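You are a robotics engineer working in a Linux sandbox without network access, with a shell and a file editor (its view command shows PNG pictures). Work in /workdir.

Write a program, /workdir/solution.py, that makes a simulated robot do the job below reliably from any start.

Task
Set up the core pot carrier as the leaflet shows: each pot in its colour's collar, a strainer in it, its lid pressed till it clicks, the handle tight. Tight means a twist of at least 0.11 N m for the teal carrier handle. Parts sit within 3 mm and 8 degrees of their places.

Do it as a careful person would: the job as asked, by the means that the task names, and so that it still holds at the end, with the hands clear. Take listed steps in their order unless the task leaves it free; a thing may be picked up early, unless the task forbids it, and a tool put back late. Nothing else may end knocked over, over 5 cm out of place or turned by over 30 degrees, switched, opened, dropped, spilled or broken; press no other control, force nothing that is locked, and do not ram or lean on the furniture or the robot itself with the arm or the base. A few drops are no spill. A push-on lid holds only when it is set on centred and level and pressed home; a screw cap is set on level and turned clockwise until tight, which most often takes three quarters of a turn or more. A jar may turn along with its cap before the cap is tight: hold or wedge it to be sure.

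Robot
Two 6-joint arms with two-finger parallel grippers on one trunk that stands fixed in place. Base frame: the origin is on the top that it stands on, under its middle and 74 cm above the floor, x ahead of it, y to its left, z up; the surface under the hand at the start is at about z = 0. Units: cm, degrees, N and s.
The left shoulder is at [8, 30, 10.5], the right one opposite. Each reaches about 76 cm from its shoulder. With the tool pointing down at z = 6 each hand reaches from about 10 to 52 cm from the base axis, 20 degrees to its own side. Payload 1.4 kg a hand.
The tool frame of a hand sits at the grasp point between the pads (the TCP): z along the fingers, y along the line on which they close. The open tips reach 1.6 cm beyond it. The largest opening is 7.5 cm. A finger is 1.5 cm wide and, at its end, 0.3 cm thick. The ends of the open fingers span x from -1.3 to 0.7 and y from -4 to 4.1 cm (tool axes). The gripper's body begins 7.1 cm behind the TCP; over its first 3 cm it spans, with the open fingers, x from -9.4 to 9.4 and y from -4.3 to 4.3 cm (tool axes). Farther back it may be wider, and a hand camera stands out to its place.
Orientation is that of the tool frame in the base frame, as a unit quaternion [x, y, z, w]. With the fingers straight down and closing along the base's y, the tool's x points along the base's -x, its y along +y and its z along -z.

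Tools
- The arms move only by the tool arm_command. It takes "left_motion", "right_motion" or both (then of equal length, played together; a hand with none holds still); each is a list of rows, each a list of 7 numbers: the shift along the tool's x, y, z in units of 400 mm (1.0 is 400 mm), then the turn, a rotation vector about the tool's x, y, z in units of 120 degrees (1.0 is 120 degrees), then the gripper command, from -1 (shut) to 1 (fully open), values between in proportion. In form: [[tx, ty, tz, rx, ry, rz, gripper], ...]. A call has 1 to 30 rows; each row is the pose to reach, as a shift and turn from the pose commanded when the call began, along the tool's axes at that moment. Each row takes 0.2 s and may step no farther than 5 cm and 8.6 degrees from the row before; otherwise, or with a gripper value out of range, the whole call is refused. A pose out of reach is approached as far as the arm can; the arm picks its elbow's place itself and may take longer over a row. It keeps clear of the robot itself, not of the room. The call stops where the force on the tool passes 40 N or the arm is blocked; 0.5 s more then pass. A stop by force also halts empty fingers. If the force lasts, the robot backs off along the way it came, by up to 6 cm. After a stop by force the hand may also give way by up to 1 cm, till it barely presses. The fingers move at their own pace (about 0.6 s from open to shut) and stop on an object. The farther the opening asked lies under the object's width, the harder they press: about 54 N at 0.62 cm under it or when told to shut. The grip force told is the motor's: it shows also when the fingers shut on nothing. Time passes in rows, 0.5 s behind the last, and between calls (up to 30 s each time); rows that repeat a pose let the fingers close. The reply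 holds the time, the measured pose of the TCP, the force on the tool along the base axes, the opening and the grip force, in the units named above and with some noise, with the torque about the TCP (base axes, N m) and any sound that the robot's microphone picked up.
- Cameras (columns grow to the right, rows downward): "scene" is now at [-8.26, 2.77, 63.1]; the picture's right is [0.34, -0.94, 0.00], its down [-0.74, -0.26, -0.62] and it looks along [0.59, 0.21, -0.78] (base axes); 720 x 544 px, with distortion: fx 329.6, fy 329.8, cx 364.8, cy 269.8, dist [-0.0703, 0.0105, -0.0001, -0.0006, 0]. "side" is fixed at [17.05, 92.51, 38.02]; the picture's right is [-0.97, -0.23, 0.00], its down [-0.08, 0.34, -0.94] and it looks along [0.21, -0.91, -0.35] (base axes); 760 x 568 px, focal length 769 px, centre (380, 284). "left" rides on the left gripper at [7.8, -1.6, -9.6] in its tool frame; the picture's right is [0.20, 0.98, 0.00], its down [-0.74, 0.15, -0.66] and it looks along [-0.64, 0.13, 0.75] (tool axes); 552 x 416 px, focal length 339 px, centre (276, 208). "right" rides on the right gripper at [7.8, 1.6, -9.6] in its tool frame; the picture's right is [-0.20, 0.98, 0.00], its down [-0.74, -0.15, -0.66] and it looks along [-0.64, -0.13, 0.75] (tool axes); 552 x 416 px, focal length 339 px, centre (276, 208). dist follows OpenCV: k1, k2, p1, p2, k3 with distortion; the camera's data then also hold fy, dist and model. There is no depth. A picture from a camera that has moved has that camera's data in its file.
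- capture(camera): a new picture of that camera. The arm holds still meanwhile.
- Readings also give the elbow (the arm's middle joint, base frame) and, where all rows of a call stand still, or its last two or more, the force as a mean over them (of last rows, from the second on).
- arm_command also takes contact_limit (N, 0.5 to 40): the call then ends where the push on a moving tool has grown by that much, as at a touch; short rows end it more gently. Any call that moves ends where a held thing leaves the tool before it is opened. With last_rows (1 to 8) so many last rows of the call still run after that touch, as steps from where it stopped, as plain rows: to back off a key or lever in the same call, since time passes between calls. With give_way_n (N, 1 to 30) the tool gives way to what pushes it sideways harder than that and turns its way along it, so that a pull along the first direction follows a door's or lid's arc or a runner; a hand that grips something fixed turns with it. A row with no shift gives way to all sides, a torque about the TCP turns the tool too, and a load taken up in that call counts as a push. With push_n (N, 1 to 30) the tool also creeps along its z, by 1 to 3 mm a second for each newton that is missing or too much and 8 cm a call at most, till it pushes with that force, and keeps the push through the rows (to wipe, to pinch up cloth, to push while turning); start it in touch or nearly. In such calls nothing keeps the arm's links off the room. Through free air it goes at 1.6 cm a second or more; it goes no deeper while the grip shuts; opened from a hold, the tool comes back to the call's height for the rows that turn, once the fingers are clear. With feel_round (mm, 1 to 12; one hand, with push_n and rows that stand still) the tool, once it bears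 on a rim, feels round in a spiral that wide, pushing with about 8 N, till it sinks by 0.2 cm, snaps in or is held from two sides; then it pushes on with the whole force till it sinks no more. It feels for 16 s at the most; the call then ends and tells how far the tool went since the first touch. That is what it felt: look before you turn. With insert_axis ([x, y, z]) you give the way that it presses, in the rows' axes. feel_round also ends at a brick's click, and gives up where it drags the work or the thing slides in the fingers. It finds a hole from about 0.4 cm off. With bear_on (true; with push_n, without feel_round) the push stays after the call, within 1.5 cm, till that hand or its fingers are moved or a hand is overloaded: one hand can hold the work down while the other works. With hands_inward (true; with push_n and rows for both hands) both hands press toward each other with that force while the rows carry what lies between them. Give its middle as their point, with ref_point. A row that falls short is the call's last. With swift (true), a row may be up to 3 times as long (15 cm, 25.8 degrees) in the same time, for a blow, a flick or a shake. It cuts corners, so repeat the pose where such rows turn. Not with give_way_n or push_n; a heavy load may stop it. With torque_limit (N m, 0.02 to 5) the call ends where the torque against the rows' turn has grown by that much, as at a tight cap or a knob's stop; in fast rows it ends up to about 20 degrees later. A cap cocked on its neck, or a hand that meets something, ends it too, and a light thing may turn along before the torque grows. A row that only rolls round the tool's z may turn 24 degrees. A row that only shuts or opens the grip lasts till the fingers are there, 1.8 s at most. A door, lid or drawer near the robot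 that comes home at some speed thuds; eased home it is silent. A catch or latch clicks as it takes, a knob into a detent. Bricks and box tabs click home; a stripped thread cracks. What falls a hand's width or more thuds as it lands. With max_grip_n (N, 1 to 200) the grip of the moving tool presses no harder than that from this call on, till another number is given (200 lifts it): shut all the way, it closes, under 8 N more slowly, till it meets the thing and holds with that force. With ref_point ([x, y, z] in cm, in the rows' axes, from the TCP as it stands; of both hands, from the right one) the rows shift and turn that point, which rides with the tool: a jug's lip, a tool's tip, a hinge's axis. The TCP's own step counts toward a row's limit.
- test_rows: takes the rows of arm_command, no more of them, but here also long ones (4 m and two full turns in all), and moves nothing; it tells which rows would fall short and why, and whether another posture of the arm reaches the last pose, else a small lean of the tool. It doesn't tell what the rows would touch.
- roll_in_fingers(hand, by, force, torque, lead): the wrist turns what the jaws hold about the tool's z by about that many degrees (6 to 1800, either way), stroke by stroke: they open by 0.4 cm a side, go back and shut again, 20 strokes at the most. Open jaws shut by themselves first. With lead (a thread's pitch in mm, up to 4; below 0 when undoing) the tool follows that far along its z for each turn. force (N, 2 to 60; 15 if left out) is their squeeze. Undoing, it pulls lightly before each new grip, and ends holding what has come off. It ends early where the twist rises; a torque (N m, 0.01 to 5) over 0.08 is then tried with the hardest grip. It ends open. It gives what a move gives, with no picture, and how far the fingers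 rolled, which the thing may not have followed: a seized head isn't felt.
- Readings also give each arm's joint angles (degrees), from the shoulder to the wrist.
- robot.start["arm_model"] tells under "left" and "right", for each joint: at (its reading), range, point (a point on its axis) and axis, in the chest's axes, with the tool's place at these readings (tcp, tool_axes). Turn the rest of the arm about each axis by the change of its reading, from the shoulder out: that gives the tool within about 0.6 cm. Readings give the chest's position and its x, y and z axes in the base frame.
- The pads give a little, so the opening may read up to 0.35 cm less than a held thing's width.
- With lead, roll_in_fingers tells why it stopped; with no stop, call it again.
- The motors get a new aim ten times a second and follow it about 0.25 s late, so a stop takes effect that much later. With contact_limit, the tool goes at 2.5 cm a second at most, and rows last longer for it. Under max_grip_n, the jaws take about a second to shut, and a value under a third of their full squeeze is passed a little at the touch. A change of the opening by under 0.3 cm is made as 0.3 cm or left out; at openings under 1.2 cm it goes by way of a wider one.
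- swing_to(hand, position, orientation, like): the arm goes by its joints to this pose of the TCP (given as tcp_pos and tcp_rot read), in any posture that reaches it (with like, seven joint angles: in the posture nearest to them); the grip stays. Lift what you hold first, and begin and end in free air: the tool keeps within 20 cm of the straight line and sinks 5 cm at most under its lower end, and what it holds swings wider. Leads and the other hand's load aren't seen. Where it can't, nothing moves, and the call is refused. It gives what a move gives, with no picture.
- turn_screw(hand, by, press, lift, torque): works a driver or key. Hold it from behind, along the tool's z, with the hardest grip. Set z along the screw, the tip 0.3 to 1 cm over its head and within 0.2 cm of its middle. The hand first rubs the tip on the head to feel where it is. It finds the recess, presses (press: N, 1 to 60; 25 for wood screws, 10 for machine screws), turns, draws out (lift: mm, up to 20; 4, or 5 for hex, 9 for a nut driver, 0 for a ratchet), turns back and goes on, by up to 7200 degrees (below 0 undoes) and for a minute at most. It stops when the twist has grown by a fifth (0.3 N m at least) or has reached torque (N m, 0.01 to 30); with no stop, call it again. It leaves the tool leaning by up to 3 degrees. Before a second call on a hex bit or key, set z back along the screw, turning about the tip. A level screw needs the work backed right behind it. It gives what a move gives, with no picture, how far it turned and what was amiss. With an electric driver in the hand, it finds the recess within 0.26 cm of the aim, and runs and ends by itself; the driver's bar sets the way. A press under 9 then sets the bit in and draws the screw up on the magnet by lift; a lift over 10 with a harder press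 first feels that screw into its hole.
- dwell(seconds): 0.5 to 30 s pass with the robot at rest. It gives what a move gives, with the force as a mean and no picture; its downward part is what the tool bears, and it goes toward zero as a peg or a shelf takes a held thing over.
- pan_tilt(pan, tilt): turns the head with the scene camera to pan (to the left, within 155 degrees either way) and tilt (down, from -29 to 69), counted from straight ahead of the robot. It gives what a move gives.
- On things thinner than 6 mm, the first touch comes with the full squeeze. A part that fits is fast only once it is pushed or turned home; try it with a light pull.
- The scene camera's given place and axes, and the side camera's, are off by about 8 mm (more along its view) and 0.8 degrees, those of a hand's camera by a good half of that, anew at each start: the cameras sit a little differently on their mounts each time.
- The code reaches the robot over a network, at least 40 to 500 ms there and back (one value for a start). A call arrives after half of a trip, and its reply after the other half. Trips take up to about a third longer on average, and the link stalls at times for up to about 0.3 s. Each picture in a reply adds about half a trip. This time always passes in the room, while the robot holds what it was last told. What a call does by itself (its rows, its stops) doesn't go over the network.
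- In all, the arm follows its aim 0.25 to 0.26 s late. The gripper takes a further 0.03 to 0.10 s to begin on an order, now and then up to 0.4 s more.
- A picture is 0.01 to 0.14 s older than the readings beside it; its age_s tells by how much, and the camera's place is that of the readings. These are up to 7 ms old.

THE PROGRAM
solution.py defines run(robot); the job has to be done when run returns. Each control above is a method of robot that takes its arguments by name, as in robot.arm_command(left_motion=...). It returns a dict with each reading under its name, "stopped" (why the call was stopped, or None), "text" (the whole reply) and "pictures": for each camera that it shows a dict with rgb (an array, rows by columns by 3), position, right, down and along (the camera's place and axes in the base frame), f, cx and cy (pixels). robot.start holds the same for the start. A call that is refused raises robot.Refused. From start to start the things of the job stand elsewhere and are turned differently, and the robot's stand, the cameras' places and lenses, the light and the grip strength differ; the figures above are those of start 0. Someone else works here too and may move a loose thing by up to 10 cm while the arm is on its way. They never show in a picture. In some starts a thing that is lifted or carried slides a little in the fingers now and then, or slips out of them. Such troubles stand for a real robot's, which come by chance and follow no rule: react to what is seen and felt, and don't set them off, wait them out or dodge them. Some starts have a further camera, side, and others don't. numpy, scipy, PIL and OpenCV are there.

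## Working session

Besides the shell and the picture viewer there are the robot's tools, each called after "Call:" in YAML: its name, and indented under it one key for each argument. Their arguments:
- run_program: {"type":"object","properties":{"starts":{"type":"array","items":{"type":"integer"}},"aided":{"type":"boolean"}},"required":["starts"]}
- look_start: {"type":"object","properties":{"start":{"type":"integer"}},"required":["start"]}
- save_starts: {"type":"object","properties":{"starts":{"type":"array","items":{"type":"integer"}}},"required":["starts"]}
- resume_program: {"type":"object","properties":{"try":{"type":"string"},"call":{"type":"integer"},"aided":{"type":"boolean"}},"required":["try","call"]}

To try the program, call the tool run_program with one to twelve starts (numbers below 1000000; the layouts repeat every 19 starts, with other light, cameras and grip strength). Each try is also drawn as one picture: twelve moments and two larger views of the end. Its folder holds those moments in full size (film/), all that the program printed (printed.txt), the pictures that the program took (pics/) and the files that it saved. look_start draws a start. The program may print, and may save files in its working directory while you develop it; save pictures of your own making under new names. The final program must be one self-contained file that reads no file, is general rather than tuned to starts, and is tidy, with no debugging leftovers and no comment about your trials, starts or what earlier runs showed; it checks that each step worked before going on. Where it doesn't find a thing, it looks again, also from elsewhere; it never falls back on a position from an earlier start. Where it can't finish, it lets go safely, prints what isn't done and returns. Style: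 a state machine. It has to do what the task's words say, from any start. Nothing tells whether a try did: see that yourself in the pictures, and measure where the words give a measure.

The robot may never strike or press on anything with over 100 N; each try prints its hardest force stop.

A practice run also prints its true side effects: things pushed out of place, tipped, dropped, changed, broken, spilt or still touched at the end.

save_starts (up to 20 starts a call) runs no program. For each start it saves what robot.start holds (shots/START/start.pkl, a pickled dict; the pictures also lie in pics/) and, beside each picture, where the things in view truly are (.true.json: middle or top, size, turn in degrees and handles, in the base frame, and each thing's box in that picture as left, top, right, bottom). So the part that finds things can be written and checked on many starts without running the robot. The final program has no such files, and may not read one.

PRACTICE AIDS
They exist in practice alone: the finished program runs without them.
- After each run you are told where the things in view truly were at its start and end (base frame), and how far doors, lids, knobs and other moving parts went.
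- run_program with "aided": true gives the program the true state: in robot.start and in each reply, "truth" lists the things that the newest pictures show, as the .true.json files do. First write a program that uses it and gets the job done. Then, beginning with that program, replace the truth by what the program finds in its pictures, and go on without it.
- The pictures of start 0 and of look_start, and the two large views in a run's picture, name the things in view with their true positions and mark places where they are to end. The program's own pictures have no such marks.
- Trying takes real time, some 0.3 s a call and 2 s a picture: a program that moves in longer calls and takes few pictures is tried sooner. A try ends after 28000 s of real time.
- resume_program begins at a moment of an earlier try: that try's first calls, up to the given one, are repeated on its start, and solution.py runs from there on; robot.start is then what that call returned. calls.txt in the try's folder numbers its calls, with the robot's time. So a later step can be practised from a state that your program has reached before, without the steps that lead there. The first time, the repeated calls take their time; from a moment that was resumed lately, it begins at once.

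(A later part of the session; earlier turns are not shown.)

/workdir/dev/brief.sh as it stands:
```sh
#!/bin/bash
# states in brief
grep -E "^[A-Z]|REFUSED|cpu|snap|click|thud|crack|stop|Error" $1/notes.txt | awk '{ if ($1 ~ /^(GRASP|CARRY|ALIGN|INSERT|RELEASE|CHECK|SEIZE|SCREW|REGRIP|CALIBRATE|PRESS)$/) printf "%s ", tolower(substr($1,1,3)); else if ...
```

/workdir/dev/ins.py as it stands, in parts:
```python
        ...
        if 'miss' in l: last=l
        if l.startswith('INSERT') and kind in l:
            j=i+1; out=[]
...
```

```bash
cd /workdir && sed -i "s/l.startswith('INSERT')/l.startswith(('INSERT','HOOK'))/" dev/ins.py && python dev/ins.py lid 023_start2 023_start9 023_start15 | cut -c1-200; for r in 2 9 15; do bash dev/brief.sh runs/023_start$r 60 | cut -c1-260; done
```

```text
start2 t387 z5.01 tilt0.2 m[-0.06,-0.03] -> F3(n13) z4.25 tilt0.5 m[-0.06,0.15] REL ok z3.79 t0.6
start2 t423 z4.82 tilt0.0 m[0.01,-0.02] -> F2(n13) z4.18 tilt0.5 m[-0.,,-0.01] REL ok z3.89 t0.2
start2 t463 z4.83 tilt0.1 m[0.07,0.06] -> F4(n13) z4.25 tilt0.5 m[-0.03,0.25] REL ok z3.93 t0.4
start2 t501 z4.81 tilt0.1 m[-0.08,0.03] -> F2(n13) z4.24 tilt0.3 m[-0.02,0.1,] REL ok z3.84 t0.2
start2 t535 z4.85 tilt0.2 m[0.02,-0.02] -> F0(n13) z4.22 tilt0.4 m[0.02,0.09] REL ok z3.91 t0.2
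start2 t580 z4.83 tilt0.3 m[-0.08,-0.09] -> F0(n13) z4.05 tilt0.1 m[-0.12,0.01] REL ok z3.81 t0.4
start9 t367 z4.74 tilt0.1 m[0.,,-0.01] -> F1(n13) z4.02 tilt0.3 m[-0.03,0.05] REL ok z3.87 t0.1
start9 t405 z4.94 tilt0.3 m[0.04,-0.02] -> F4(n13) z4.21 tilt0.3 m[0.16,0.02] REL ok z3.92 t0.2
start9 t445 z4.78 tilt0.1 m[-0.05,0.06] -> F6(n13) z4.53 tilt1.0 m[0.04,0.09] F-2(n6) ALI
start9 t457 z4.79 tilt0.1 m[-0.12,-0.06] -> F3(n13) z4.25 tilt0.5 m[0.03,0.03] REL ok z3.87 t0.2
start9 t498 z4.80 tilt0.2 m[-0.06,0.05] -> F5(n13) z4.53 tilt1.5 m[0.34,0.13] F0(n6) ALI
start9 t507 z4.98 tilt0.3 m[-0.06,-0.03] -> F3(n13) z4.03 tilt0.2 m[0.01,-0.01] REL ok z3.82 t0.1
start9 t540 z4.93 tilt0.1 m[0.01,0.,] -> F0(n13) z4.00 tilt0.1 m[-0.08,-0.05] REL ok z3.81 t0.1
start9 t578 z4.84 tilt0.4 m[0.,-0.] -> F8(n14) z4.61 tilt1.0 m[0.37,0.11] F-1(n6) ALI
start9 t587 z5.00 tilt0.3 m[-0.05,-0.01] -> F-0(n13) z4.11 tilt0.3 m[0.04,0.04] REL ok z3.87 t0.2
start15 t335 z4.85 tilt0.2 m[-0.06,-0.03] -> F1(n13) z4.09 tilt0.2 m[0.02,0.01] REL ok z3.80 t0.2
start15 t369 z4.87 tilt0.1 m[-0.07,-0.01] -> F3(n13) z4.22 tilt0.1 m[0.1,0.03] REL ok z3.88 t0.1
start15 t408 z4.78 tilt0.1 m[0.12,-0.18] -> F2(n13) z4.22 tilt0.4 m[0.32,0.04] REL ok z3.89 t0.2
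start15 t446 z4.88 tilt0.1 m[0.1,-0.03] -> F1(n13) z3.92 tilt0.2 m[-0.04,0.03] REL ok z3.77 t0.2
start15 t482 z4.79 tilt0.0 m[-0.,,-0.04] -> F3(n13) z3.86 tilt0.4 m[-0.04,-0.18] REL ok z3.92 t0.5
start15 t547 z4.96 tilt0.1 m[-0.,,0.06] -> F5(n13) z4.55 tilt1.0 m[0.27,-0.06] F-1(n6) ALI
start15 t554 z4.96 tilt0.2 m[0.03,-0.01] -> F2(n13) z4.18 tilt0.0 m[0.07,-0.06] REL ok z3.85 t0.0
SURVEY t0 None | cal cal cal cal cal cal 
t38 yellow pot left -> yellow cost 1.5 | gra car ali ins rel che 
t64 blue pot right -> blue cost 1.2 | gra car ali ins rel che 
t86 purple pot left -> purple cost 1.2 | gra car ali ins rel che 
t108 orange pot left -> orange cost 1.3 | gra car ali ins rel che SEARCH t130 red pot | 
t136 red pot right -> red cost 1.5 | EXAMINE t138 red pot | 
t140 green pot right -> green cost 2.6 | gra car ali ins rel che 
t160 red pot right -> red cost 1.3 | gra car ali ins rel che 
t181 strainer left -> yellow cost 1.1 | gra car ali ins rel che 
t204 strainer right -> orange cost 2.0 | gra car ali ins rel che 
t229 strainer left -> green cost 2.0 | gra car ali ins rel che 
t253 strainer right -> [ 33.8 -35.2   0. ] cost 2.1 | gra SET_DOWN t267 strainer | 
t275 strainer right -> red cost 0.7 | 
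t277 strainer right -> red cost 1.1 | gra car ali ins rel che 
t300 strainer right -> [ 35.  -20.8   0. ] cost 3.1 | gra SET_DOWN t311 strainer | 
t319 strainer right -> blue cost 0.7 | gra car ali ins rel che SEARCH t338 strainer | SEARCH t339 strainer | 
t345 strainer left -> purple cost 0.9 | gra car ali ins rel che EXAMINE t367 lid | 
t367 lid right -> yellow cost 1.0 | gra car ali HOOK t387 lid | rel che pre SNAP#335 
t407 lid right -> orange cost 1.0 | gra car ali HOOK t423 lid | rel che pre SNAP#370 
t447 lid right -> green cost 0.9 | gra car ali HOOK t463 lid | rel che pre SNAP#403 
t484 lid right -> red cost 1.0 | gra car ali HOOK t501 lid | rel che pre SNAP#434 
t521 lid right -> blue cost 1.0 | gra car ali HOOK t535 lid | rel che pre SNAP#461 MAKE_ROOM t554 lid | EXAMINE t554 lid | MAKE_ROOM t554 lid | EXAMINE t554 lid | SEARCH t554 lid | SEARCH t554 lid | EXAMINE t561 lid | 
t564 lid right -> purple cost 1.4 | gra car ali HOOK t580 lid | rel che pre SNAP#499 
t601 handle right -> [ 27.4 -21.6   7.2] cost 8.8 | EXAMINE t607 handle | 
t610 handle right -> [ 29.8 -27.2   0. ] cost 3.0 | gra SET_DOWN t618 handle | 
t631 handle right -> centre cost 1.8 | gra car ali ins ENGAGE t662 handle | strokes scr   #625 t883.7 arm r n24 [32.92 -7.49  8.68] F [-2.  -0.7  0. | TIGHTEN t884 centre handle | reg sei scr   #634 t897.9 arm r n25 [33.06 -7.49  8.64] F [0.9 2.7 1.6]  | TIGHT
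SURVEY t0 None | cal cal cal cal cal cal 
t43 blue pot right -> blue cost 1.2 | gra car ali ins rel che 
t67 red pot right -> red cost 1.2 | gra car ali ins rel che 
t91 green pot right -> green cost 1.1 | gra car ali ins rel che 
t118 yellow pot right -> yellow cost 1.2 | gra car ali ins rel che 
t141 purple pot right -> purple cost 1.2 | gra car ali ins rel che 
t166 orange pot right -> orange cost 1.3 | gra car ali ins rel che 
t192 strainer right -> green cost 0.8 | gra car ali ins rel che 
t220 strainer right -> yellow cost 0.8 | gra car ali ins rel che 
t248 strainer right -> blue cost 0.7 | gra car ali ins rel che 
t272 strainer right -> orange cost 0.7 | gra car ali ins rel che 
t294 strainer right -> purple cost 0.9 | gra car ali ins rel che 
t320 strainer right -> red cost 2.0 | gra car ali ins rel che 
t346 lid right -> green cost 1.0 | gra car ali HOOK t367 lid | rel che pre SNAP#293 
t389 lid right -> yellow cost 1.0 | gra car ali HOOK t405 lid | rel che pre SNAP#317 
t424 lid right -> blue cost 0.9 | gra car ali HOOK t445 lid | ali HOOK t457 lid | rel che pre SNAP#359 
t479 lid right -> orange cost 0.9 | gra car ali HOOK t498 lid | ali HOOK t507 lid | rel che pre SNAP#394 
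t524 lid right -> purple cost 0.9 | gra car ali HOOK t540 lid | rel che pre SNAP#420 
t560 lid right -> red cost 1.1 | gra car ali HOOK t578 lid | ali HOOK t587 lid | rel che pre SNAP#452 EXAMINE t603 handle | 
t608 handle right -> [  7.4 -60.    0. ] cost 3.6 | gra SET_DOWN t621 handle | 
t636 handle right -> centre cost 1.7 | gra car ali ins ENGAGE t662 handle | strokes scr   #564 t909.2 arm r n25 [ 27.19 -19.58   8.63] F [-4.4 -0.8  | TIGHTEN t909 centre handle | reg sei scr   #573 t925.1 arm r n25 [ 27.57 -19.75   8.67] F [1.6 1.4 0. | TIGHT
SURVEY t0 None | cal cal cal cal cal cal 
t39 yellow pot left -> yellow cost 1.2 | gra car ali ins rel che 
t58 purple pot left -> purple cost 1.2 | gra car ali ins rel che 
t77 orange pot left -> orange cost 1.2 | gra car ali ins rel che 
t99 blue pot left -> blue cost 1.3 | gra car ali ins rel che 
t117 red pot left -> red cost 2.5 | gra car ali ins rel che 
t137 green pot right -> green cost 2.5 | gra car ali ins rel che 
t162 strainer left -> orange cost 0.9 | gra car ali ins rel che 
t189 strainer left -> red cost 0.9 | gra car ali ins rel che 
t211 strainer left -> yellow cost 0.9 | gra car ali ins rel che 
t231 strainer left -> purple cost 1.9 | gra car ali ins rel che 
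t251 strainer right -> green cost 2.0 | gra car ali ins rel che 
t277 strainer right -> [19.8  4.4  0. ] cost 1.5 | gra SET_DOWN t287 strainer | 
t296 strainer left -> blue cost 0.8 | gra car ali ins rel che 
t322 lid left -> orange cost 1.1 | gra car ali HOOK t335 lid | rel che pre SNAP#292 
t353 lid left -> red cost 1.1 | gra car ali HOOK t369 lid | rel che pre SNAP#323 
t391 lid left -> yellow cost 1.0 | gra car ali HOOK t408 lid | rel che pre SNAP#355 
t430 lid left -> purple cost 0.9 | gra car ali HOOK t446 lid | rel che pre SNAP#387 
t466 lid left -> green cost 1.2 | gra car ali HOOK t482 lid | rel che pre SNAP#418 
t501 lid right -> [13.   0.8  0. ] cost 3.0 | gra SET_DOWN t516 lid | 
t524 lid left -> blue cost 1.2 | gra car ali HOOK t547 lid | ali HOOK t554 lid | rel che pre SNAP#469 
t575 handle left -> [17.4  5.6  0. ] cost 3.3 | gra SET_DOWN t584 handle | 
t597 handle left -> centre cost 2.2 | gra car ali ins ENGAGE t623 handle | strokes scr   #586 t840.9 arm l n24 [39.84 14.93  8.63] F [-0.1 -0.2 -0. | TIGHTEN t841 centre handle | reg che VERIFY t848 centre handle | FINISH t852 centre handle | END t857 | 
```

View /workdir/runs/023_start2/film.png

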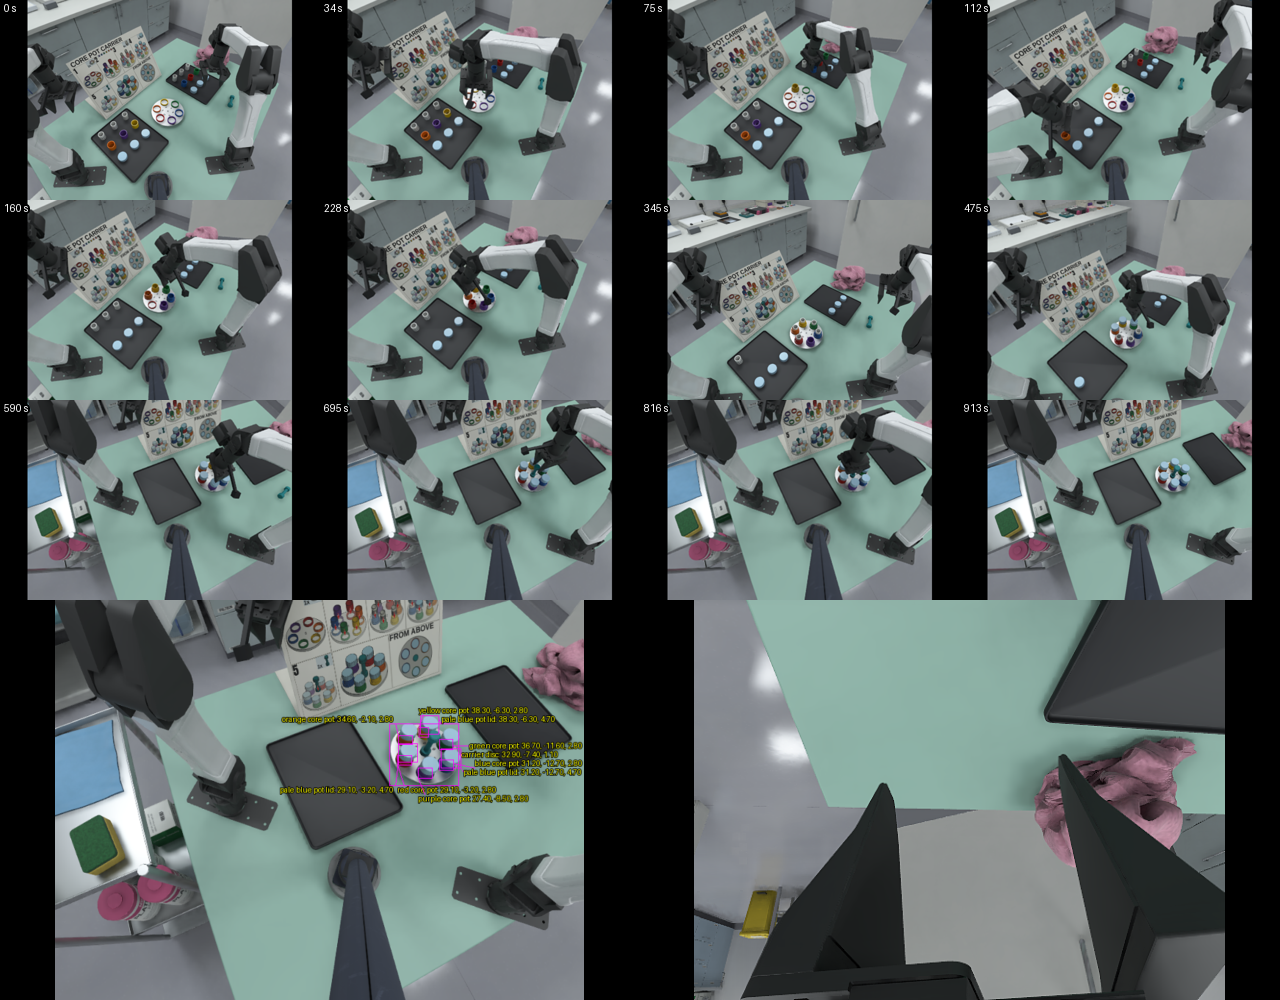

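```bash
cd /workdir && for r in 2 9; do n=$(grep -n "^TIGHTEN" runs/023_start$r/notes.txt | head -1 | cut -d: -f1); tail -n +$((n-8)) runs/023_start$r/notes.txt | grep -v " pic " | cut -c1-150 | head -60; done
```

```text
      ok  yellow lid sup 0.96/76 chi 4 step [-0.02  0.02 -0.05] [ 0.2 -0.3  0. ] at [38.41 -6.27  3.69] tilt 0.3 loc [-2.81 -4.92  3.69]
      ok  orange lid sup 0.97/35 chi 1 step [-0.03  0.09 -0.11] [0.2 0.1 0. ] at [34.54 -2.12  3.73] tilt 0.2 loc [ 2.86 -4.91  3.73]
      ok  purple lid sup 0.98/47 chi 0 step [-0.04  0.03 -0.06] [-0.1  0.1 -0. ] at [27.4  -8.7   3.68] tilt 0.1 loc [2.89 4.81 3.68]
      ok  centre handle sup 0.92/123 chi 1 step [-0.01  0.03 -0.11] [-0.1 -0.1 -0. ] at [32.92 -7.53  1.37] tilt 0.3 loc [-0.01 -0.03  1.37]
  #623 t876.3 arm r n2 [33.02 -7.65  8.81] F [ 0.6 -0.6 -0.4] Tz 0.01 w 3.98 g 0.0   
  #624 t877.7 arm r n2 [33.17 -7.52  8.81] F [-0.9  0.6  0.2] Tz 0.04 w 2.46 g 30.7   
SCREW t878 centre handle
  #625 t883.7 arm r n24 [32.92 -7.49  8.68] F [-2.  -0.7  0.6] Tz -0.13 w 2.46 g 31.6 stopped in row 24 (right hand): the torque grew by the amount as
TIGHTEN t884 centre handle
  #626 t884.8 arm r n3 [32.89 -7.41  8.61] F [2.4 1.  9.6] Tz 0.2 w 2.5 g 31.7   
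  #627 t886.2 arm r n4 [32.92 -7.43  8.6 ] F [2.2 0.7 7.8] Tz 0.18 w 2.5 g 32.2   
REGRIP t886 centre handle
  #628 t887.2 arm r n2 [32.89 -7.45  8.65] F [-3.6 -1.9  0.4] Tz 0.02 w 2.46 g 31.5   
  #629 t888.4 arm r n2 [32.9  -7.42  8.66] F [-1.2 -1.2 -1.4] Tz 0.02 w 3.98 g 0.1   
  #630 t894.1 arm r n26 [32.92 -7.6   8.66] F [1.7 0.1 0.6] Tz -0.01 w 3.98 g 0.0   
SEIZE t894 centre handle
      ok  disc sup 0.85/159 chi 1 step [0.02 0.01 0.03] [ 0.  -0.   0.9] at [32.9  -7.53 -0.  ] tilt 0.0
      ok  red lid sup 0.96/43 chi 2 step [-0.04 -0.01 -0.01] [0.1 0.1 0.1] at [29.01 -3.44  3.74] tilt 0.1 loc [ 5.64 -0.04  3.74]
      ok  green lid sup 0.92/38 chi 8 step [-0.05 -0.03 -0.01] [ 0.2 -0.5 -0.2] at [ 36.77 -11.62   3.73] tilt 0.0 loc [-5.64 -0.07  3.73]
      ok  blue lid sup 0.95/74 chi 0 step [ 0.   -0.01  0.01] [-0.1  0.1  0. ] at [ 31.23 -12.91   3.71] tilt 0.2 loc [-2.75  4.83  3.71]
      ok  yellow lid sup 0.97/76 chi 3 step [-0.02  0.02 -0.05] [ 0.1 -0.2  0. ] at [38.34 -6.22  3.69] tilt 0.3 loc [-2.81 -4.92  3.69]
      ok  orange lid sup 0.97/30 chi 1 step [-0.03  0.09 -0.1 ] [0.2 0.  0. ] at [34.42 -2.12  3.73] tilt 0.2 loc [ 2.86 -4.91  3.73]
      ok  purple lid sup 0.94/47 chi 0 step [-0.04  0.03 -0.05] [-0.1  0.1 -0. ] at [27.36 -8.79  3.68] tilt 0.1 loc [2.89 4.81 3.68]
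      ok  centre handle sup 0.90/125 chi 1 step [ 0.    0.03 -0.1 ] [ 0.  -0.1 -0. ] at [32.87 -7.55  1.32] tilt 0.3 loc [-0.01 -0.04  1.32]
  #632 t895.4 arm r n2 [33.03 -7.62  8.66] F [ 0.1  0.4 -1.1] Tz 0.0 w 3.98 g 0.1   
  #633 t897.0 arm r n2 [33.1  -7.55  8.67] F [-0.9 -0.1 -0.5] Tz 0.06 w 2.46 g 30.7   
SCREW t897 centre handle
  #634 t897.9 arm r n25 [33.06 -7.49  8.64] F [0.9 2.7 1.6] Tz -0.11 w 2.46 g 31.2 stopped in row 2 (right hand): the torque grew by the amount asked;
TIGHTEN t898 centre handle
  #635 t899.1 arm r n3 [33.05 -7.51  8.54] F [1.7 1.4 9.9] Tz 0.1 w 2.5 g 31.9   
  #636 t900.6 arm r n4 [33.08 -7.56  8.53] F [-3.8 -4.9  3.9] Tz 0.2 w 2.5 g 32.3   
  #637 t901.9 arm r n4 [33.13 -7.69  8.52] F [-0.9 -0.8  6.5] Tz 0.45 w 2.5 g 33.6   
REGRIP t902 centre handle
  #638 t902.9 arm r n2 [33.11 -7.74  8.59] F [-3.8 -2.5 -0.1] Tz 0.05 w 2.5 g 32.9   
  #639 t904.9 arm r n2 [33.14 -7.67  8.64] F [-0.2  0.3 -0.1] Tz -0.01 w 3.9 g 0.2   
  #640 t906.4 arm r n4 [33.27 -7.72 12.51] F [3.8 3.3 1. ] Tz -0.04 w 3.9 g 0.0   
CHECK t906 centre handle
      ok  disc sup 0.88/158 chi 1 step [ 0.21 -0.17  0.02] [ 0.  -0.  -1.7] at [33.03 -7.73 -0.  ] tilt 0.0
      ok  red lid sup 0.84/38 chi 1 step [-0.07  0.09 -0.15] [ 0.  -0.1  0. ] at [29.28 -3.51  3.74] tilt 0.1 loc [ 5.64 -0.04  3.74]
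      ok  green lid sup 0.92/36 chi 4 step [-0.04 -0.02 -0.04] [ 0.1 -0.  -0.2] at [ 36.78 -11.92   3.72] tilt 0.1 loc [-5.64 -0.07  3.72]
      ok  blue lid sup 0.72/40 chi 0 step [ 0.01 -0.   -0.02] [-0.  -0.1  0. ] at [ 31.21 -13.04   3.71] tilt 0.2 loc [-2.75  4.83  3.71]
      ok  yellow lid sup 0.91/76 chi 4 step [-0.02 -0.01 -0.03] [ 0.  -0.3  0. ] at [38.52 -6.57  3.69] tilt 0.3 loc [-2.81 -4.92  3.69]
      ok  orange lid sup 0.89/63 chi 1 step [-0.01  0.02 -0.05] [ 0.4 -0.4  0. ] at [34.72 -2.35  3.72] tilt 0.2 loc [ 2.86 -4.9   3.73]
      ok  purple lid sup 0.95/77 chi 1 step [-0.04  0.04 -0.12] [-0.1  0.2  0. ] at [27.48 -8.81  3.68] tilt 0.1 loc [2.88 4.81 3.69]
      ok  centre handle sup 0.88/113 chi 0 step [-0.01  0.05 -0.09] [ 0.1 -0.2 -0. ] at [33.01 -7.73  1.31] tilt 0.3 loc [-0.   -0.04  1.31]
CHOOSE t906 centre handle
VERIFY t906 centre handle
  #642 t910.2 arm r n14 [ 24.59 -12.37  14.77] F [1.  0.8 0.3] Tz 0.01 w 7.41 g 0.1   
      ok  red lid sup 0.98/62 chi 1 step [ 0.13  0.14 -0.08] [-0.   0.2 -0. ] at [29.25 -3.52  3.74] tilt 0.1 loc [ 5.64 -0.04  3.74]
      ok  green lid sup 0.91/44 chi 0 step [ 0.13  0.04 -0.1 ] [-0.  -0.1  0. ] at [ 36.8  -11.89   3.73] tilt 0.1 loc [-5.64 -0.07  3.73]
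      ok  blue lid sup 0.92/79 chi 3 step [0.06 0.02 0.  ] [-0.1  0.2  0. ] at [ 31.25 -13.01   3.73] tilt 0.2 loc [-2.76  4.83  3.73]
      ok  yellow lid sup 0.93/55 chi 0 step [ 0.05  0.01 -0.06] [-0.1 -0.2 -0. ] at [38.54 -6.52  3.69] tilt 0.3 loc [-2.8  -4.92  3.69]
      ok  orange lid sup 0.86/81 chi 1 step [ 0.1   0.07 -0.12] [ 0.2 -0.  -0. ] at [34.75 -2.31  3.72] tilt 0.2 loc [ 2.86 -4.9   3.72]
      ok  purple lid sup 0.99/79 chi 5 step [ 0.08  0.02 -0.  ] [-0.3  0.3 -0. ] at [27.55 -8.79  3.71] tilt 0.1 loc [2.86 4.8  3.72]
      ok  centre handle sup 0.99/138 chi 1 step [ 0.04  0.07 -0.09] [0.2 0.  0. ] at [33.06 -7.67  1.28] tilt 0.3 loc [ 0.02 -0.05  1.28]
CHOOSE t910 centre handle
FINISH t910 centre handle
  #644 t913.2 arm r n11 [ 31.93 -42.    20.14] F [ 2.5 -1.4  1.1] Tz 0.07 w 7.41 g 0.0   
END t913
      ok  green lid sup 0.96/78 chi 2 step [-0.01  0.02 -0.05] [ 0.3 -0.1 -0. ] at [ 32.71 -17.74   3.71] tilt 0.3 loc [-5.68 -0.08  3.71]
      ok  blue lid sup 0.97/33 chi 0 step [-0.   -0.   -0.02] [ 0.  0. -0.] at [ 31.68 -23.34   3.73] tilt 0.2 loc [-2.84  4.83  3.72]
      BAD yellow lid sup 0.93/14 chi 0 step [-0.   -0.02  0.02] [-0.1  0.1  0. ] at [ 28.45 -14.25   3.74] tilt 0.2 loc [-2.85 -4.81  3.73]
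      ok  centre handle sup 0.89/115 chi 1 step [ 0.    0.03 -0.12] [ 0.  -0.2  0. ] at [ 27.39 -19.72   1.35] tilt 0.2 loc [-0.01 -0.02  1.34]
  #562 t897.8 arm r n2 [ 27.49 -19.87   8.81] F [-1.4 -0.9 -1.5] Tz 0.01 w 3.96 g 0.0   
  #563 t899.9 arm r n2 [ 27.59 -19.86   8.76] F [-0.8 -1.3  0.9] Tz 0.05 w 2.47 g 31.1   
SCREW t900 centre handle
  #564 t909.2 arm r n25 [ 27.19 -19.58   8.63] F [-4.4 -0.8 -0.5] Tz -0.12 w 2.47 g 32.0 stopped in row 25 (right hand): the torque grew by the amount
TIGHTEN t909 centre handle
  #565 t910.6 arm r n3 [ 27.23 -19.61   8.51] F [-1.2 -1.2 12.4] Tz 0.2 w 2.47 g 31.9   
  #566 t912.1 arm r n4 [ 27.23 -19.57   8.51] F [-0.1 -1.1 10.5] Tz 0.13 w 2.47 g 31.9   
REGRIP t912 centre handle
  #567 t913.2 arm r n2 [ 27.25 -19.58   8.6 ] F [-2.1 -1.3  0.2] Tz -0.07 w 2.47 g 30.5   
  #568 t914.5 arm r n2 [ 27.27 -19.59   8.6 ] F [-1.9 -0.5 -1.1] Tz -0.01 w 3.96 g 0.1   
  #569 t920.3 arm r n25 [ 27.5  -19.84   8.71] F [4.  2.1 1.6] Tz 0.01 w 3.96 g 0.0   
SEIZE t920 centre handle
      ok  disc sup 0.80/113 chi 1 step [-0.15  0.07  0.02] [ 0.  -0.   1.4] at [ 27.24 -19.68   0.01] tilt 0.0
      ok  red lid sup 0.97/63 chi 1 step [-0.02 -0.01  0.01] [-0.  0. -0.] at [ 21.95 -21.61   3.74] tilt 0.1 loc [ 5.61 -0.09  3.74]
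      ok  purple lid sup 0.94/34 chi 0 step [-0.  0. -0.] [ 0.  0. -0.] at [ 26.39 -25.22   3.71] tilt 0.2 loc [2.75 4.87 3.71]
      ok  orange lid sup 0.94/31 chi 1 step [-0.06  0.08 -0.11] [ 0.  -0.1  0. ] at [ 22.84 -16.13   3.73] tilt 0.1 loc [ 2.81 -4.89  3.72]
      ok  green lid sup 0.96/76 chi 2 step [-0.01  0.01 -0.04] [-0.  -0.2  0. ] at [ 32.49 -17.57   3.71] tilt 0.3 loc [-5.68 -0.08  3.71]
      ok  blue lid sup 0.94/35 chi 0 step [ 0. -0. -0.] [ 0.   0.1 -0. ] at [ 31.6  -23.18   3.73] tilt 0.3 loc [-2.83  4.84  3.72]
      ok  yellow lid sup 1.00/22 chi 0 step [-0.   -0.03  0.03] [-0.1 -0.1  0. ] at [ 28.15 -14.17   3.74] tilt 0.2 loc [-2.84 -4.81  3.73]
      ok  centre handle sup 0.87/125 chi 1 step [ 0.    0.03 -0.1 ] [-0.1 -0.1 -0. ] at [ 27.22 -19.67   1.3 ] tilt 0.2 loc [-0.01 -0.02  1.29]
  #571 t922.0 arm r n2 [ 27.39 -19.75   8.64] F [ 0.4 -0.2  0.5] Tz 0.02 w 3.96 g 0.0   
  #572 t923.9 arm r n2 [ 27.38 -19.71   8.6 ] F [0.3 0.1 0.8] Tz 0.02 w 2.47 g 31.3   
SCREW t924 centre handle
  #573 t925.1 arm r n25 [ 27.57 -19.75   8.67] F [1.6 1.4 0. ] Tz -0.1 w 2.5 g 32.7 stopped in row 2 (right hand): the torque grew by the amount asked
TIGHTEN t925 centre handle
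  #574 t926.4 arm r n3 [ 27.51 -19.8    8.5 ] F [ 2.6  3.6 14.5] Tz 0.17 w 2.5 g 33.6   
  #575 t927.9 arm r n4 [ 27.56 -19.85   8.46] F [-0.8  0.2 10.4] Tz 0.54 w 2.5 g 34.3   
REGRIP t928 centre handle
  #576 t929.1 arm r n2 [ 27.41 -19.81   8.59] F [2.5 1.2 0.1] Tz -0.01 w 2.5 g 33.6   
  #577 t930.4 arm r n2 [ 27.14 -19.64   8.51] F [-1.2 -0.2 -0.7] Tz -0.02 w 3.89 g 0.1   
  #578 t931.9 arm r n4 [ 27.11 -19.74  12.39] F [-0.4  0.1 -0.8] Tz 0.0 w 3.89 g 0.1   
CHECK t932 centre handle
      ok  disc sup 0.87/153 chi 1 step [ 0.24 -0.15  0.02] [ 0. -0.  2.] at [ 27.44 -19.83   0.01] tilt 0.0
      ok  red lid sup 0.96/74 chi 1 step [-0.02 -0.01 -0.03] [-0.2  0.   0. ] at [ 22.23 -21.95   3.74] tilt 0.1 loc [ 5.61 -0.09  3.73]
      BAD purple lid sup 0.87/15 chi 0 step [0. 0. 0.] [-0.   0.1  0. ] at [ 26.8  -25.4    3.71] tilt 0.2 loc [2.75 4.87 3.71]
      ok  orange lid sup 0.89/55 chi 1 step [-0.04  0.04 -0.07] [ 0.1 -0.1  0. ] at [ 22.92 -16.44   3.73] tilt 0.1 loc [ 2.81 -4.89  3.72]
      ok  green lid sup 0.97/77 chi 2 step [-0.   -0.   -0.05] [ 0.   0.  -0.1] at [ 32.62 -17.55   3.71] tilt 0.3 loc [-5.67 -0.08  3.7 ]
      ok  blue lid sup 0.83/30 chi 1 step [ 0.02  0.01 -0.05] [0.  0.1 0. ] at [ 31.94 -23.18   3.73] tilt 0.3 loc [-2.83  4.84  3.72]
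      ok  yellow lid sup 0.93/44 chi 0 step [-0.01  0.04 -0.04] [ 0.2 -0.1  0. ] at [ 28.17 -14.3    3.74] tilt 0.2 loc [-2.84 -4.82  3.73]
      ok  centre handle sup 0.89/104 chi 0 step [-0.    0.05 -0.13] [-0.1  0.1  0. ] at [ 27.44 -19.82   1.3 ] tilt 0.2 loc [-0.01 -0.01  1.29]
CHOOSE t932 centre handle
VERIFY t932 centre handle
  #580 t936.6 arm r n17 [ 17.95 -21.43  15.02] F [-0.1 -0.2  0. ] Tz 0.02 w 7.39 g 0.1   
      ok  red lid sup 0.99/78 chi 3 step [0.1  0.08 0.01] [0.3 0.2 0.1] at [ 22.27 -21.93   3.75] tilt 0.1 loc [ 5.61 -0.08  3.74]
      ok  purple lid sup 0.94/64 chi 2 step [ 0.09  0.02 -0.04] [-0.1  0.1  0.1] at [ 26.85 -25.36   3.72] tilt 0.2 loc [2.75 4.87 3.72]
      ok  orange lid sup 0.91/79 chi 1 step [ 0.   -0.02 -0.03] [ 0.1 -0.   0. ] at [ 22.96 -16.41   3.73] tilt 0.1 loc [ 2.81 -4.89  3.72]
      ok  green lid sup 0.89/47 chi 1 step [ 0.29  0.05 -0.24] [-0.4  0.3 -0. ] at [ 32.66 -17.48   3.71] tilt 0.3 loc [-5.67 -0.08  3.7 ]
      ok  blue lid sup 0.89/82 chi 1 step [ 0.26 -0.02 -0.23] [-0.2 -0.5 -0. ] at [ 31.99 -23.12   3.72] tilt 0.2 loc [-2.83  4.84  3.72]
      ok  yellow lid sup 0.95/82 chi 1 step [ 0.06  0.03 -0.08] [0.4 0.1 0. ] at [ 28.2  -14.24   3.73] tilt 0.2 loc [-2.84 -4.82  3.72]
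      ok  centre handle sup 0.98/133 chi 0 step [ 0.04  0.02 -0.09] [-0.1  0.1  0. ] at [ 27.48 -19.76   1.26] tilt 0.3 loc [-0.01 -0.03  1.26]
CHOOSE t937 centre handle
FINISH t937 centre handle
  #582 t941.0 arm r n16 [ 15.55 -56.52  19.95] F [-1.   3.5 -4.3] Tz -0.09 w 7.39 g 0.0   
END t941
```

```bash
cd /workdir && awk '/^EXAMINE t367/,/^GRASP/' runs/023_start2/notes.txt | cut -c1-170 | head -20; awk '/^MAKE_ROOM t554/,/^GRASP/' runs/023_start2/notes.txt | cut -c1-170 | head -40
```

```text
EXAMINE t367 lid
CHOOSE t367 lid
APPROACH t367 lid right -> yellow cost 1.0 take [ 66.  24. 108. 169.  -6. -24.] lean 12 leave [ 37.  28.  98. 169.  -1.  -3.]
  #309 t371.6 arm l n15 [33.97 29.66 20.6 ] F [ 5.8 -2.   3.9] Tz 0.09 w 3.2 g 0.2   
  #310 t376.4 arm r n21 [22.13  3.73  6.8 ] F [ 0.1 -0.3 -0.5] Tz -0.05 w 5.46 g 0.1   
  #311 pic 124 right
      ok  lid sup 1.00/79 chi 2 step [-0.15  0.08 -0.08] [0.2 0.1 0.2] at [22.11  3.82  0.37] tilt 0.0
GRASP t376 lid
MAKE_ROOM t554 lid
EXAMINE t554 lid
CHOOSE t554 lid
MAKE_ROOM t554 lid
EXAMINE t554 lid
CHOOSE t554 lid
SEARCH t554 lid
CHOOSE t554 lid
SEARCH t554 lid
  #464 t558.3 arm r n11 [ 32.16 -41.97  20.04] F [ 0.7 -0.1 -1.7] Tz 0.0 w 0.0 g 0.0   
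  #465 t559.6 pan r n0 [ 32.16 -41.99  20.03] F [-0.1 -0.4 -2.1] Tz 0.04 w 0.0 g 0.0   
  #466 t560.7 dwe r n0 [ 32.16 -41.99  20.04] F [ 1.  -0.1 -0.3] Tz 0.01 w 0.0 g 0.1   
  #467 pic 170 scene
CHOOSE t561 lid
EXAMINE t561 lid
  #468 t563.5 arm r n8 [ 50.58 -32.2   10.06] F [-3.2 -0.3 -1.2] Tz -0.03 w 7.49 g 0.1   
  #469 pic 171 right
CHOOSE t564 lid
APPROACH t564 lid right -> purple cost 1.4 take [ -4.  47.  96. 164.  -7. -23.] lean 18 leave [ 43.   5. 105. 171. -16. -56.]
  #470 t565.6 arm r n5 [ 55.35 -33.3    6.52] F [ 0.9 -0.4  0.4] Tz 0.0 w 5.66 g 0.1   
  #471 pic 172 right
      ok  lid sup 0.96/79 chi 3 step [ 0.02 -0.2  -0.11] [-0.  -0.3 -0.1] at [ 55.91 -33.26   0.37] tilt 0.0
GRASP t566 lid
```

```bash
cd /workdir && cat src/c_belief.py && sed -n 1,215p src/b_vision.py
```

```text
# ---------------------------------------------------------------------------------------------- believing

class Frame:
    """Something with an uncertain pose in the frame of its parent, or of the base if it has none."""

    def __init__(self, belief, parent, local, doubt):
        self.parent, self.local = parent, local
        belief.enrol(self, doubt)

    def pose(self):
        return self.parent.pose() @ self.local if self.parent else self.local

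    def slopes(self, pivot):
        """How a frame at pivot that it carries moves with its errors."""
        R = self.parent.pose().R if self.parent else np.eye(3)
        return np.block([[R, -skew(pivot - self.pose().p) @ R], [np.zeros((3, 3)), R]])

    def nudge(self, step):
        self.local = self.local.moved(step)


class Belief:
    """One Kalman filter over the errors of the arms, the cameras and the things."""

    def __init__(self):
        self.members, self.P = [], np.zeros((0, 0))

    def enrol(self, member, doubt):
        member.slot = np.arange(len(self.P), len(self.P) + len(doubt))
        self.members.append(member)
        self.P = block_diag(self.P, doubt)

    def loosen(self, slot, doubt, kept=1.0):
        """Scales the errors in slot by kept and adds fresh doubt to them."""
        kept = np.broadcast_to(kept, len(slot))
        self.P[slot] *= kept[:, None]
        self.P[:, slot] *= kept
        self.P[np.ix_(slot, slot)] += doubt

    def slopes(self, frame, other):
        """How the frame moves against the other with each error."""
        pivot, J = frame.pose().p, np.zeros((6, len(self.P)))
        for link, sign in ((frame, 1), (other, -1)):
            while link:
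                J[:, link.slot] += sign * link.slopes(pivot)
                link = link.parent
        return J

    def doubt(self, frame, other):
        J = self.slopes(frame, other)
        return J @ self.P @ J.T

    def attach(self, frame, parent):
        """Lets the frame ride with another parent from now on."""
        into = parent.pose().inverse() if parent else upright(np.zeros(3))
        J = block_diag(into.R, into.R) @ self.slopes(frame, parent)
        rows = J @ self.P
        self.P[frame.slot], self.P[:, frame.slot] = rows, rows.T
        self.P[np.ix_(frame.slot, frame.slot)] = rows @ J.T
        frame.parent, frame.local = parent, into @ frame.pose()

    def absorb(self, frame, camera, fit, noise):
        """Takes in a fit that was made with the frame's pose as its prior, and with doubt plus noise."""
        J = self.slopes(frame, camera)
        cross = self.P @ J.T
        doubt = J @ cross + noise
        pull = (fit.information + np.linalg.inv(doubt)) @ fit.pose.step_from(frame.pose())
        gain = cross @ np.linalg.inv(np.eye(6) + fit.information @ doubt)
        self.P -= gain @ fit.information @ cross.T
        self.P = (self.P + self.P.T) / 2
        for member in self.members:
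            member.nudge(gain[member.slot] @ pull)
# ---------------------------------------------------------------------------------------------- seeing

TABLE_TINT = np.array([0.195, 0.055])  # log of green over red and of green over blue
FINGER = np.array([(0.65, 0, 1.6), (-0.65, 0, 1.6), (0.65, 0.3, 1.6), (-0.65, 0.3, 1.6), (0.7, 0.8, 0), (-2.0, 0, 0),
                   (0.8, 2.2, -2.5), (-4.4, 0, -2.0), (0.9, 3.4, -4.8), (0.9, 0, -4.8), (-9.4, 0, -4.6)])


class Balance:
    """Keeps a camera's colour gains, taken from the table top whenever enough of it is in view."""

    def __init__(self):
        self.gains = np.ones(3, np.float32)

    def __call__(self, rgb):
        pixels = cv2.GaussianBlur(rgb, (0, 0), 1.5)[::3, ::3].reshape(-1, 3) + 1
        tint = np.log(pixels[:, 1:2] / pixels[:, ::2])
        table = (abs(tint.mean(1) - 0.14) < 0.06) & (abs(tint[:, 0] - tint[:, 1] - 0.14) < 0.28) & (pixels[:, 1] > 90)
        if table.mean() > 0.04:
            middle = np.median(tint[table], 0)
            for _ in range(4):
                near = table & (np.linalg.norm(tint - middle, axis=1) < 0.05)
                middle = tint[near].mean(0) if near.any() else middle
            if near.mean() > 0.03:
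                cast = middle - TABLE_TINT
                self.gains = np.float32(np.exp([cast[0], 0, cast[1]]) * 180 / np.percentile(pixels[near, 1], 80))
        return rgb * self.gains


class View:
    """A picture with the believed pose of its camera."""

    def __init__(self, picture, camera):
        self.camera, self.pose = camera, camera.pose()
        self.focal = np.array([picture["f"], picture.get("fy", picture["f"])])
        self.centre = np.array([picture["cx"], picture["cy"]]) - 0.5
        self.lens = np.array(picture.get("dist", np.zeros(5)), float)
        rgb = camera.balance(np.asarray(picture["rgb"], np.float32))
        self.rgb = cv2.GaussianBlur(rgb, (0, 0), 0.7)
        self.hsv = cv2.split(cv2.cvtColor(cv2.GaussianBlur(rgb, (0, 0), 1.0) / 255, cv2.COLOR_RGB2HSV))
        self.clear = np.ones(rgb.shape[:2], np.float32)
        self.maps = {}

    def project(self, points):
        q = (np.asarray(points) - self.pose.p) @ self.pose.R
        xy = np.clip(q[..., :2] / np.maximum(q[..., 2:], 0.1), -50, 50)
        r2 = np.minimum(np.sum(xy * xy, -1, keepdims=True), 3)
        return xy * (1 + r2 * (self.lens[0] + r2 * self.lens[1])) * self.focal + self.centre

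    def rays(self, pixels):
        xy = seen = (np.asarray(pixels, float) - self.centre) / self.focal
        for _ in range(8):
            r2 = np.sum(xy * xy, -1, keepdims=True)
            xy = seen / (1 + r2 * (self.lens[0] + r2 * self.lens[1]))
        return unit(np.concatenate([xy, np.ones_like(xy[..., :1])], -1)) @ self.pose.R.T

    def on_level(self, pixels, z):
        """Where the rays through the pixels meet the level z."""
        rays = self.rays(pixels)
        return self.pose.p + rays * (z - self.pose.p[2]) / np.minimum(rays[..., 2:], -1e-3)

    def blind(self, points, margin=3):
        """Marks what the hull of the points covers as not to be trusted."""
        depth = (points - self.pose.p) @ self.pose.axis - 1.0
        front, back = points[depth > 0], points[depth <= 0, None]
        if len(front):
            share = depth[depth > 0] / (depth[depth > 0] - depth[depth <= 0, None])
            points = np.vstack([front, *(front + share[..., None] * (back - front))])
            hull = cv2.convexHull(np.round(self.project(points)).astype(np.int32))
            cv2.fillConvexPoly(self.clear, hull, 0)
            cv2.polylines(self.clear, [hull], True, 0, 2 * margin)

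    @staticmethod
    def sample(image, pixels):
        flat = np.float32(pixels).reshape(-1, 2)
        grid = np.resize(flat, (len(flat) // 512 + 1, 512, 2))
        values = cv2.remap(image, grid, None, cv2.INTER_LINEAR, borderMode=cv2.BORDER_CONSTANT)
        return values.reshape((-1,) + image.shape[2:])[:len(flat)].reshape(np.shape(pixels)[:-1] + image.shape[2:])

    def like(self, stuff):
        """For each pixel, from 0 to 1, how much it looks like the stuff."""
        if stuff not in self.maps:
            hue, sat, val = self.hsv

            def tone(middle, inner, outer):
                return ramp(abs(wrap(hue - middle)), outer, inner)

            if stuff in HUES:
                width = dict(red=9, orange=8, yellow=9, teal=10, blue=12).get(stuff, 18)
                found = tone(HUES[stuff], width, width + 7) * ramp(sat, 0.28, 0.42) * ramp(sat * val, 0.03, 0.06)
            elif stuff.startswith("faint "):
                found = tone(HUES[stuff[6:]], 10, 18) * ramp(sat, 0.10, 0.30) * ramp(sat * val, 0.03, 0.06)
            elif stuff == "lid":
                found = tone(205, 14, 24) * ramp(sat, 0.09, 0.15) * ramp(sat, 0.55, 0.42) * ramp(val, 0.17, 0.26)
            elif stuff == "strainer":
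                found = ramp(sat, 0.16, 0.10) * ramp(val, 0.26, 0.38)
            elif stuff == "disc":
                found = ramp(sat, 0.13, 0.07) * ramp(val, 0.3, 0.45)
            elif stuff == "table":
                found = tone(158, 22, 35) * ramp(sat, 0.07, 0.12) * ramp(sat, 0.42, 0.32) * ramp(val, 0.22, 0.32)
            elif stuff == "tray":
                found = ramp(sat * val, 0.09, 0.05) * ramp(val, 0.40, 0.32)
            elif stuff == "paper":
                found = tone(45, 25, 45) * ramp(sat, 0.015, 0.04) * ramp(sat, 0.3, 0.22) * ramp(val, 0.3, 0.45)
            elif stuff == "cloth":
                found = tone(335, 14, 22) * ramp(sat, 0.14, 0.22) * ramp(sat, 0.7, 0.6)
            else:
                found = np.maximum(self.like("table"), self.like("tray"))
            self.maps[stuff] = np.float32(found)
        return self.maps[stuff]


class Drum:
    """A cylinder along the z of its frame; with a bore it is open at the top, or at the bottom if it is a lid."""

    def __init__(self, stuff, radius, low, high, bore=0.0, middle=(0, 0), through=False, weight=1.0):
        self.stuff, self.radius, self.low, self.high, self.bore = stuff, radius, low, high, bore
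        self.middle, self.through, self.weight = np.array([middle[0], middle[1], 0.0]), through, weight

    def distance(self, points):
        out = span(points, self.middle) - self.radius
        up = np.maximum(points[..., 2] - self.high, self.low - points[..., 2])
        return np.hypot(np.maximum(out, 0), np.maximum(up, 0)) + np.minimum(np.maximum(out, up), 0)

    def hides(self, points, eye):
        """Which points it covers as seen from eye, all in its own frame."""
        start, way = points - self.middle, eye - points
        a = np.sum(way[:, :2] ** 2, 1) + 1e-9
        b = np.sum(start[:, :2] * way[:, :2], 1)
        square = b * b - a * (np.sum(start[:, :2] ** 2, 1) - self.radius ** 2)
        root, rise = np.sqrt(np.maximum(square, 0)), np.where(abs(way[:, 2]) < 1e-6, 1e-6, way[:, 2])
        ends = (np.array([[self.low], [self.high]]) - start[:, 2]) / rise
        enter = np.maximum(np.maximum((-b - root) / a, ends.min(0)), 0.002)
        return (square > 0) & (enter < np.minimum(np.minimum((-b + root) / a, ends.max(0)), 1))

    def edges(self, eye):
        """Points on its visible edges, their tangents, the ways out of it, and which are creases."""
        ring = heading(np.arange(0, 360, 7.5 if self.radius < 5 else 4))
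        along = np.cross(UP, ring)
        sight = eye - self.middle
        near_z, far_z = (self.high, self.low) if sight[2] > (self.low + self.high) / 2 else (self.low, self.high)
        capped = not self.low < sight[2] < self.high
        facing = (ring @ sight - self.radius) / np.linalg.norm(sight - UP * near_z)
        end = UP * np.sign(near_z - far_z)
        parts = [(ring * self.radius + UP * far_z, along, ring - end, facing > 0.04, False),
                 (ring * self.radius + UP * near_z, along, ring + end, (facing < -0.04) & capped, False),
                 (ring * self.radius + UP * near_z, along, ring - end, (facing > 0.2) & capped, True),
                 (ring * self.radius + UP * near_z, along, ring + end, (facing > 0.04) & (not capped), False)]
        if self.bore and capped and near_z == (self.low if self.stuff == "lid" else self.high):
            parts.append((ring * self.bore + UP * near_z, along, -ring, facing > 0.25, not self.through))
            if self.through:
                parts.append((ring * self.bore + UP * far_z, along, -ring, facing < -0.3, False))
            else:
                parts.append((ring * self.bore + UP * near_z, along, -ring, facing <= 0.25, True))
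        away = np.hypot(sight[0], sight[1])
        if away > 1.2 * self.radius and self.high - self.low > 1:
            levels = np.arange(self.low + 0.2, self.high - 0.1, 0.2)[:, None] * UP
            for sign in (-1, 1):
                out = np.tile(heading(bearing(sight) + sign * np.degrees(np.arccos(self.radius / away))), (len(levels), 1))
                parts.append((out * self.radius + levels, out * 0 + UP, out, np.ones(len(out), bool), False))
        points, tangents, outs = (np.vstack([part[k][part[3]] for part in parts]) for k in range(3))
        return points + self.middle, tangents, outs, np.concatenate([np.full(part[3].sum(), part[4]) for part in parts])


class Tips:
    """The outline of both fingertips at an opening, as the hand's own camera sees it."""

    stuff, weight = "tray", 1.0
    CORNERS = np.array([(0.48, 0.63, 0), (0.54, 0.275, 1.6), (0.54, 0, 1.6), (-0.59, 0, 1.6), (-2.08, 0.02, 0),
                        (-3.5, 0.14, -1.5)])
    SIDES = ((10, (0, 1, 0)), (3, (1, 0, 1)), (5, (0, -1, 0)), (10, (0, -1, 0)), (10, (0, -1, 0)))

    def __init__(self, opening):
        self.opening = opening

    def edges(self, eye):
        rows = []
        for mirror in ((1, 1, 1), (1, -1, 1)):
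            corners = (self.CORNERS + (0, self.opening / 2, 0)) * mirror
            for first, second, (count, out) in zip(corners, corners[1:], self.SIDES):
                for share in (np.arange(count) + 0.5) / count:
                    rows.append((first + share * (second - first), unit(second - first), np.multiply(out, mirror)))
        return (*np.array(rows).transpose(1, 0, 2), np.zeros(len(rows), bool))


class Fit:
    """A pose found in a picture, what the picture tells about it, and how much of the outline bore it out."""

    def __init__(self, pose, information, hits, count):
        self.pose, self.information, self.hits, self.count = pose, information, hits, count
        self.support, self.merit, self.surprise = hits / max(count, 1), hits - 0.6 * (count - hits), 0.0


def visible_edges(view, drums, pose, screens):
    """The edge samples of drums at pose that neither they nor the screens (drum, pose) hide."""
    eye, rows = pose.inverse()(view.pose.p), []
    for drum in drums:
        points, tangents, outs, crease = drum.edges(eye)
        keep = np.ones(len(points), bool)
        for other in drums:
            if other is not drum and not other.through:
                keep &= ~other.hides(points + 0.03 * outs, eye)
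            if other is not drum and other.stuff == drum.stuff:  # no edge shows against its own colour
                keep &= ~crease & ~other.hides(points + 0.08 * outs, 2 * points - eye)
        rows.append((points[keep], tangents[keep], outs[keep], crease[keep],
                     np.full(keep.sum(), drum.stuff, object), np.full(keep.sum(), drum.weight)))
    points, tangents, outs, crease, stuff, weight = (np.concatenate(column) for column in zip(*rows))
    world = pose(points)
    pixels = view.project(world)
    along = unit(view.project(world + 0.01 * tangents @ pose.R.T) - pixels)
    normals = np.stack([-along[:, 1], along[:, 0]], 1)
    normals *= np.sign(np.sum(normals * (view.project(world + 0.01 * outs @ pose.R.T) - pixels), 1))[:, None]
    keep = np.minimum(view.sample(view.clear, pixels + 3 * normals), view.sample(view.clear, pixels - 3 * normals)) > 0.99
    for drum, place in screens:
        keep &= ~drum.hides(place.inverse()(world), place.inverse()(view.pose.p))
    return points[keep], pixels[keep], normals[keep], crease[keep], stuff[keep], weight[keep]
```

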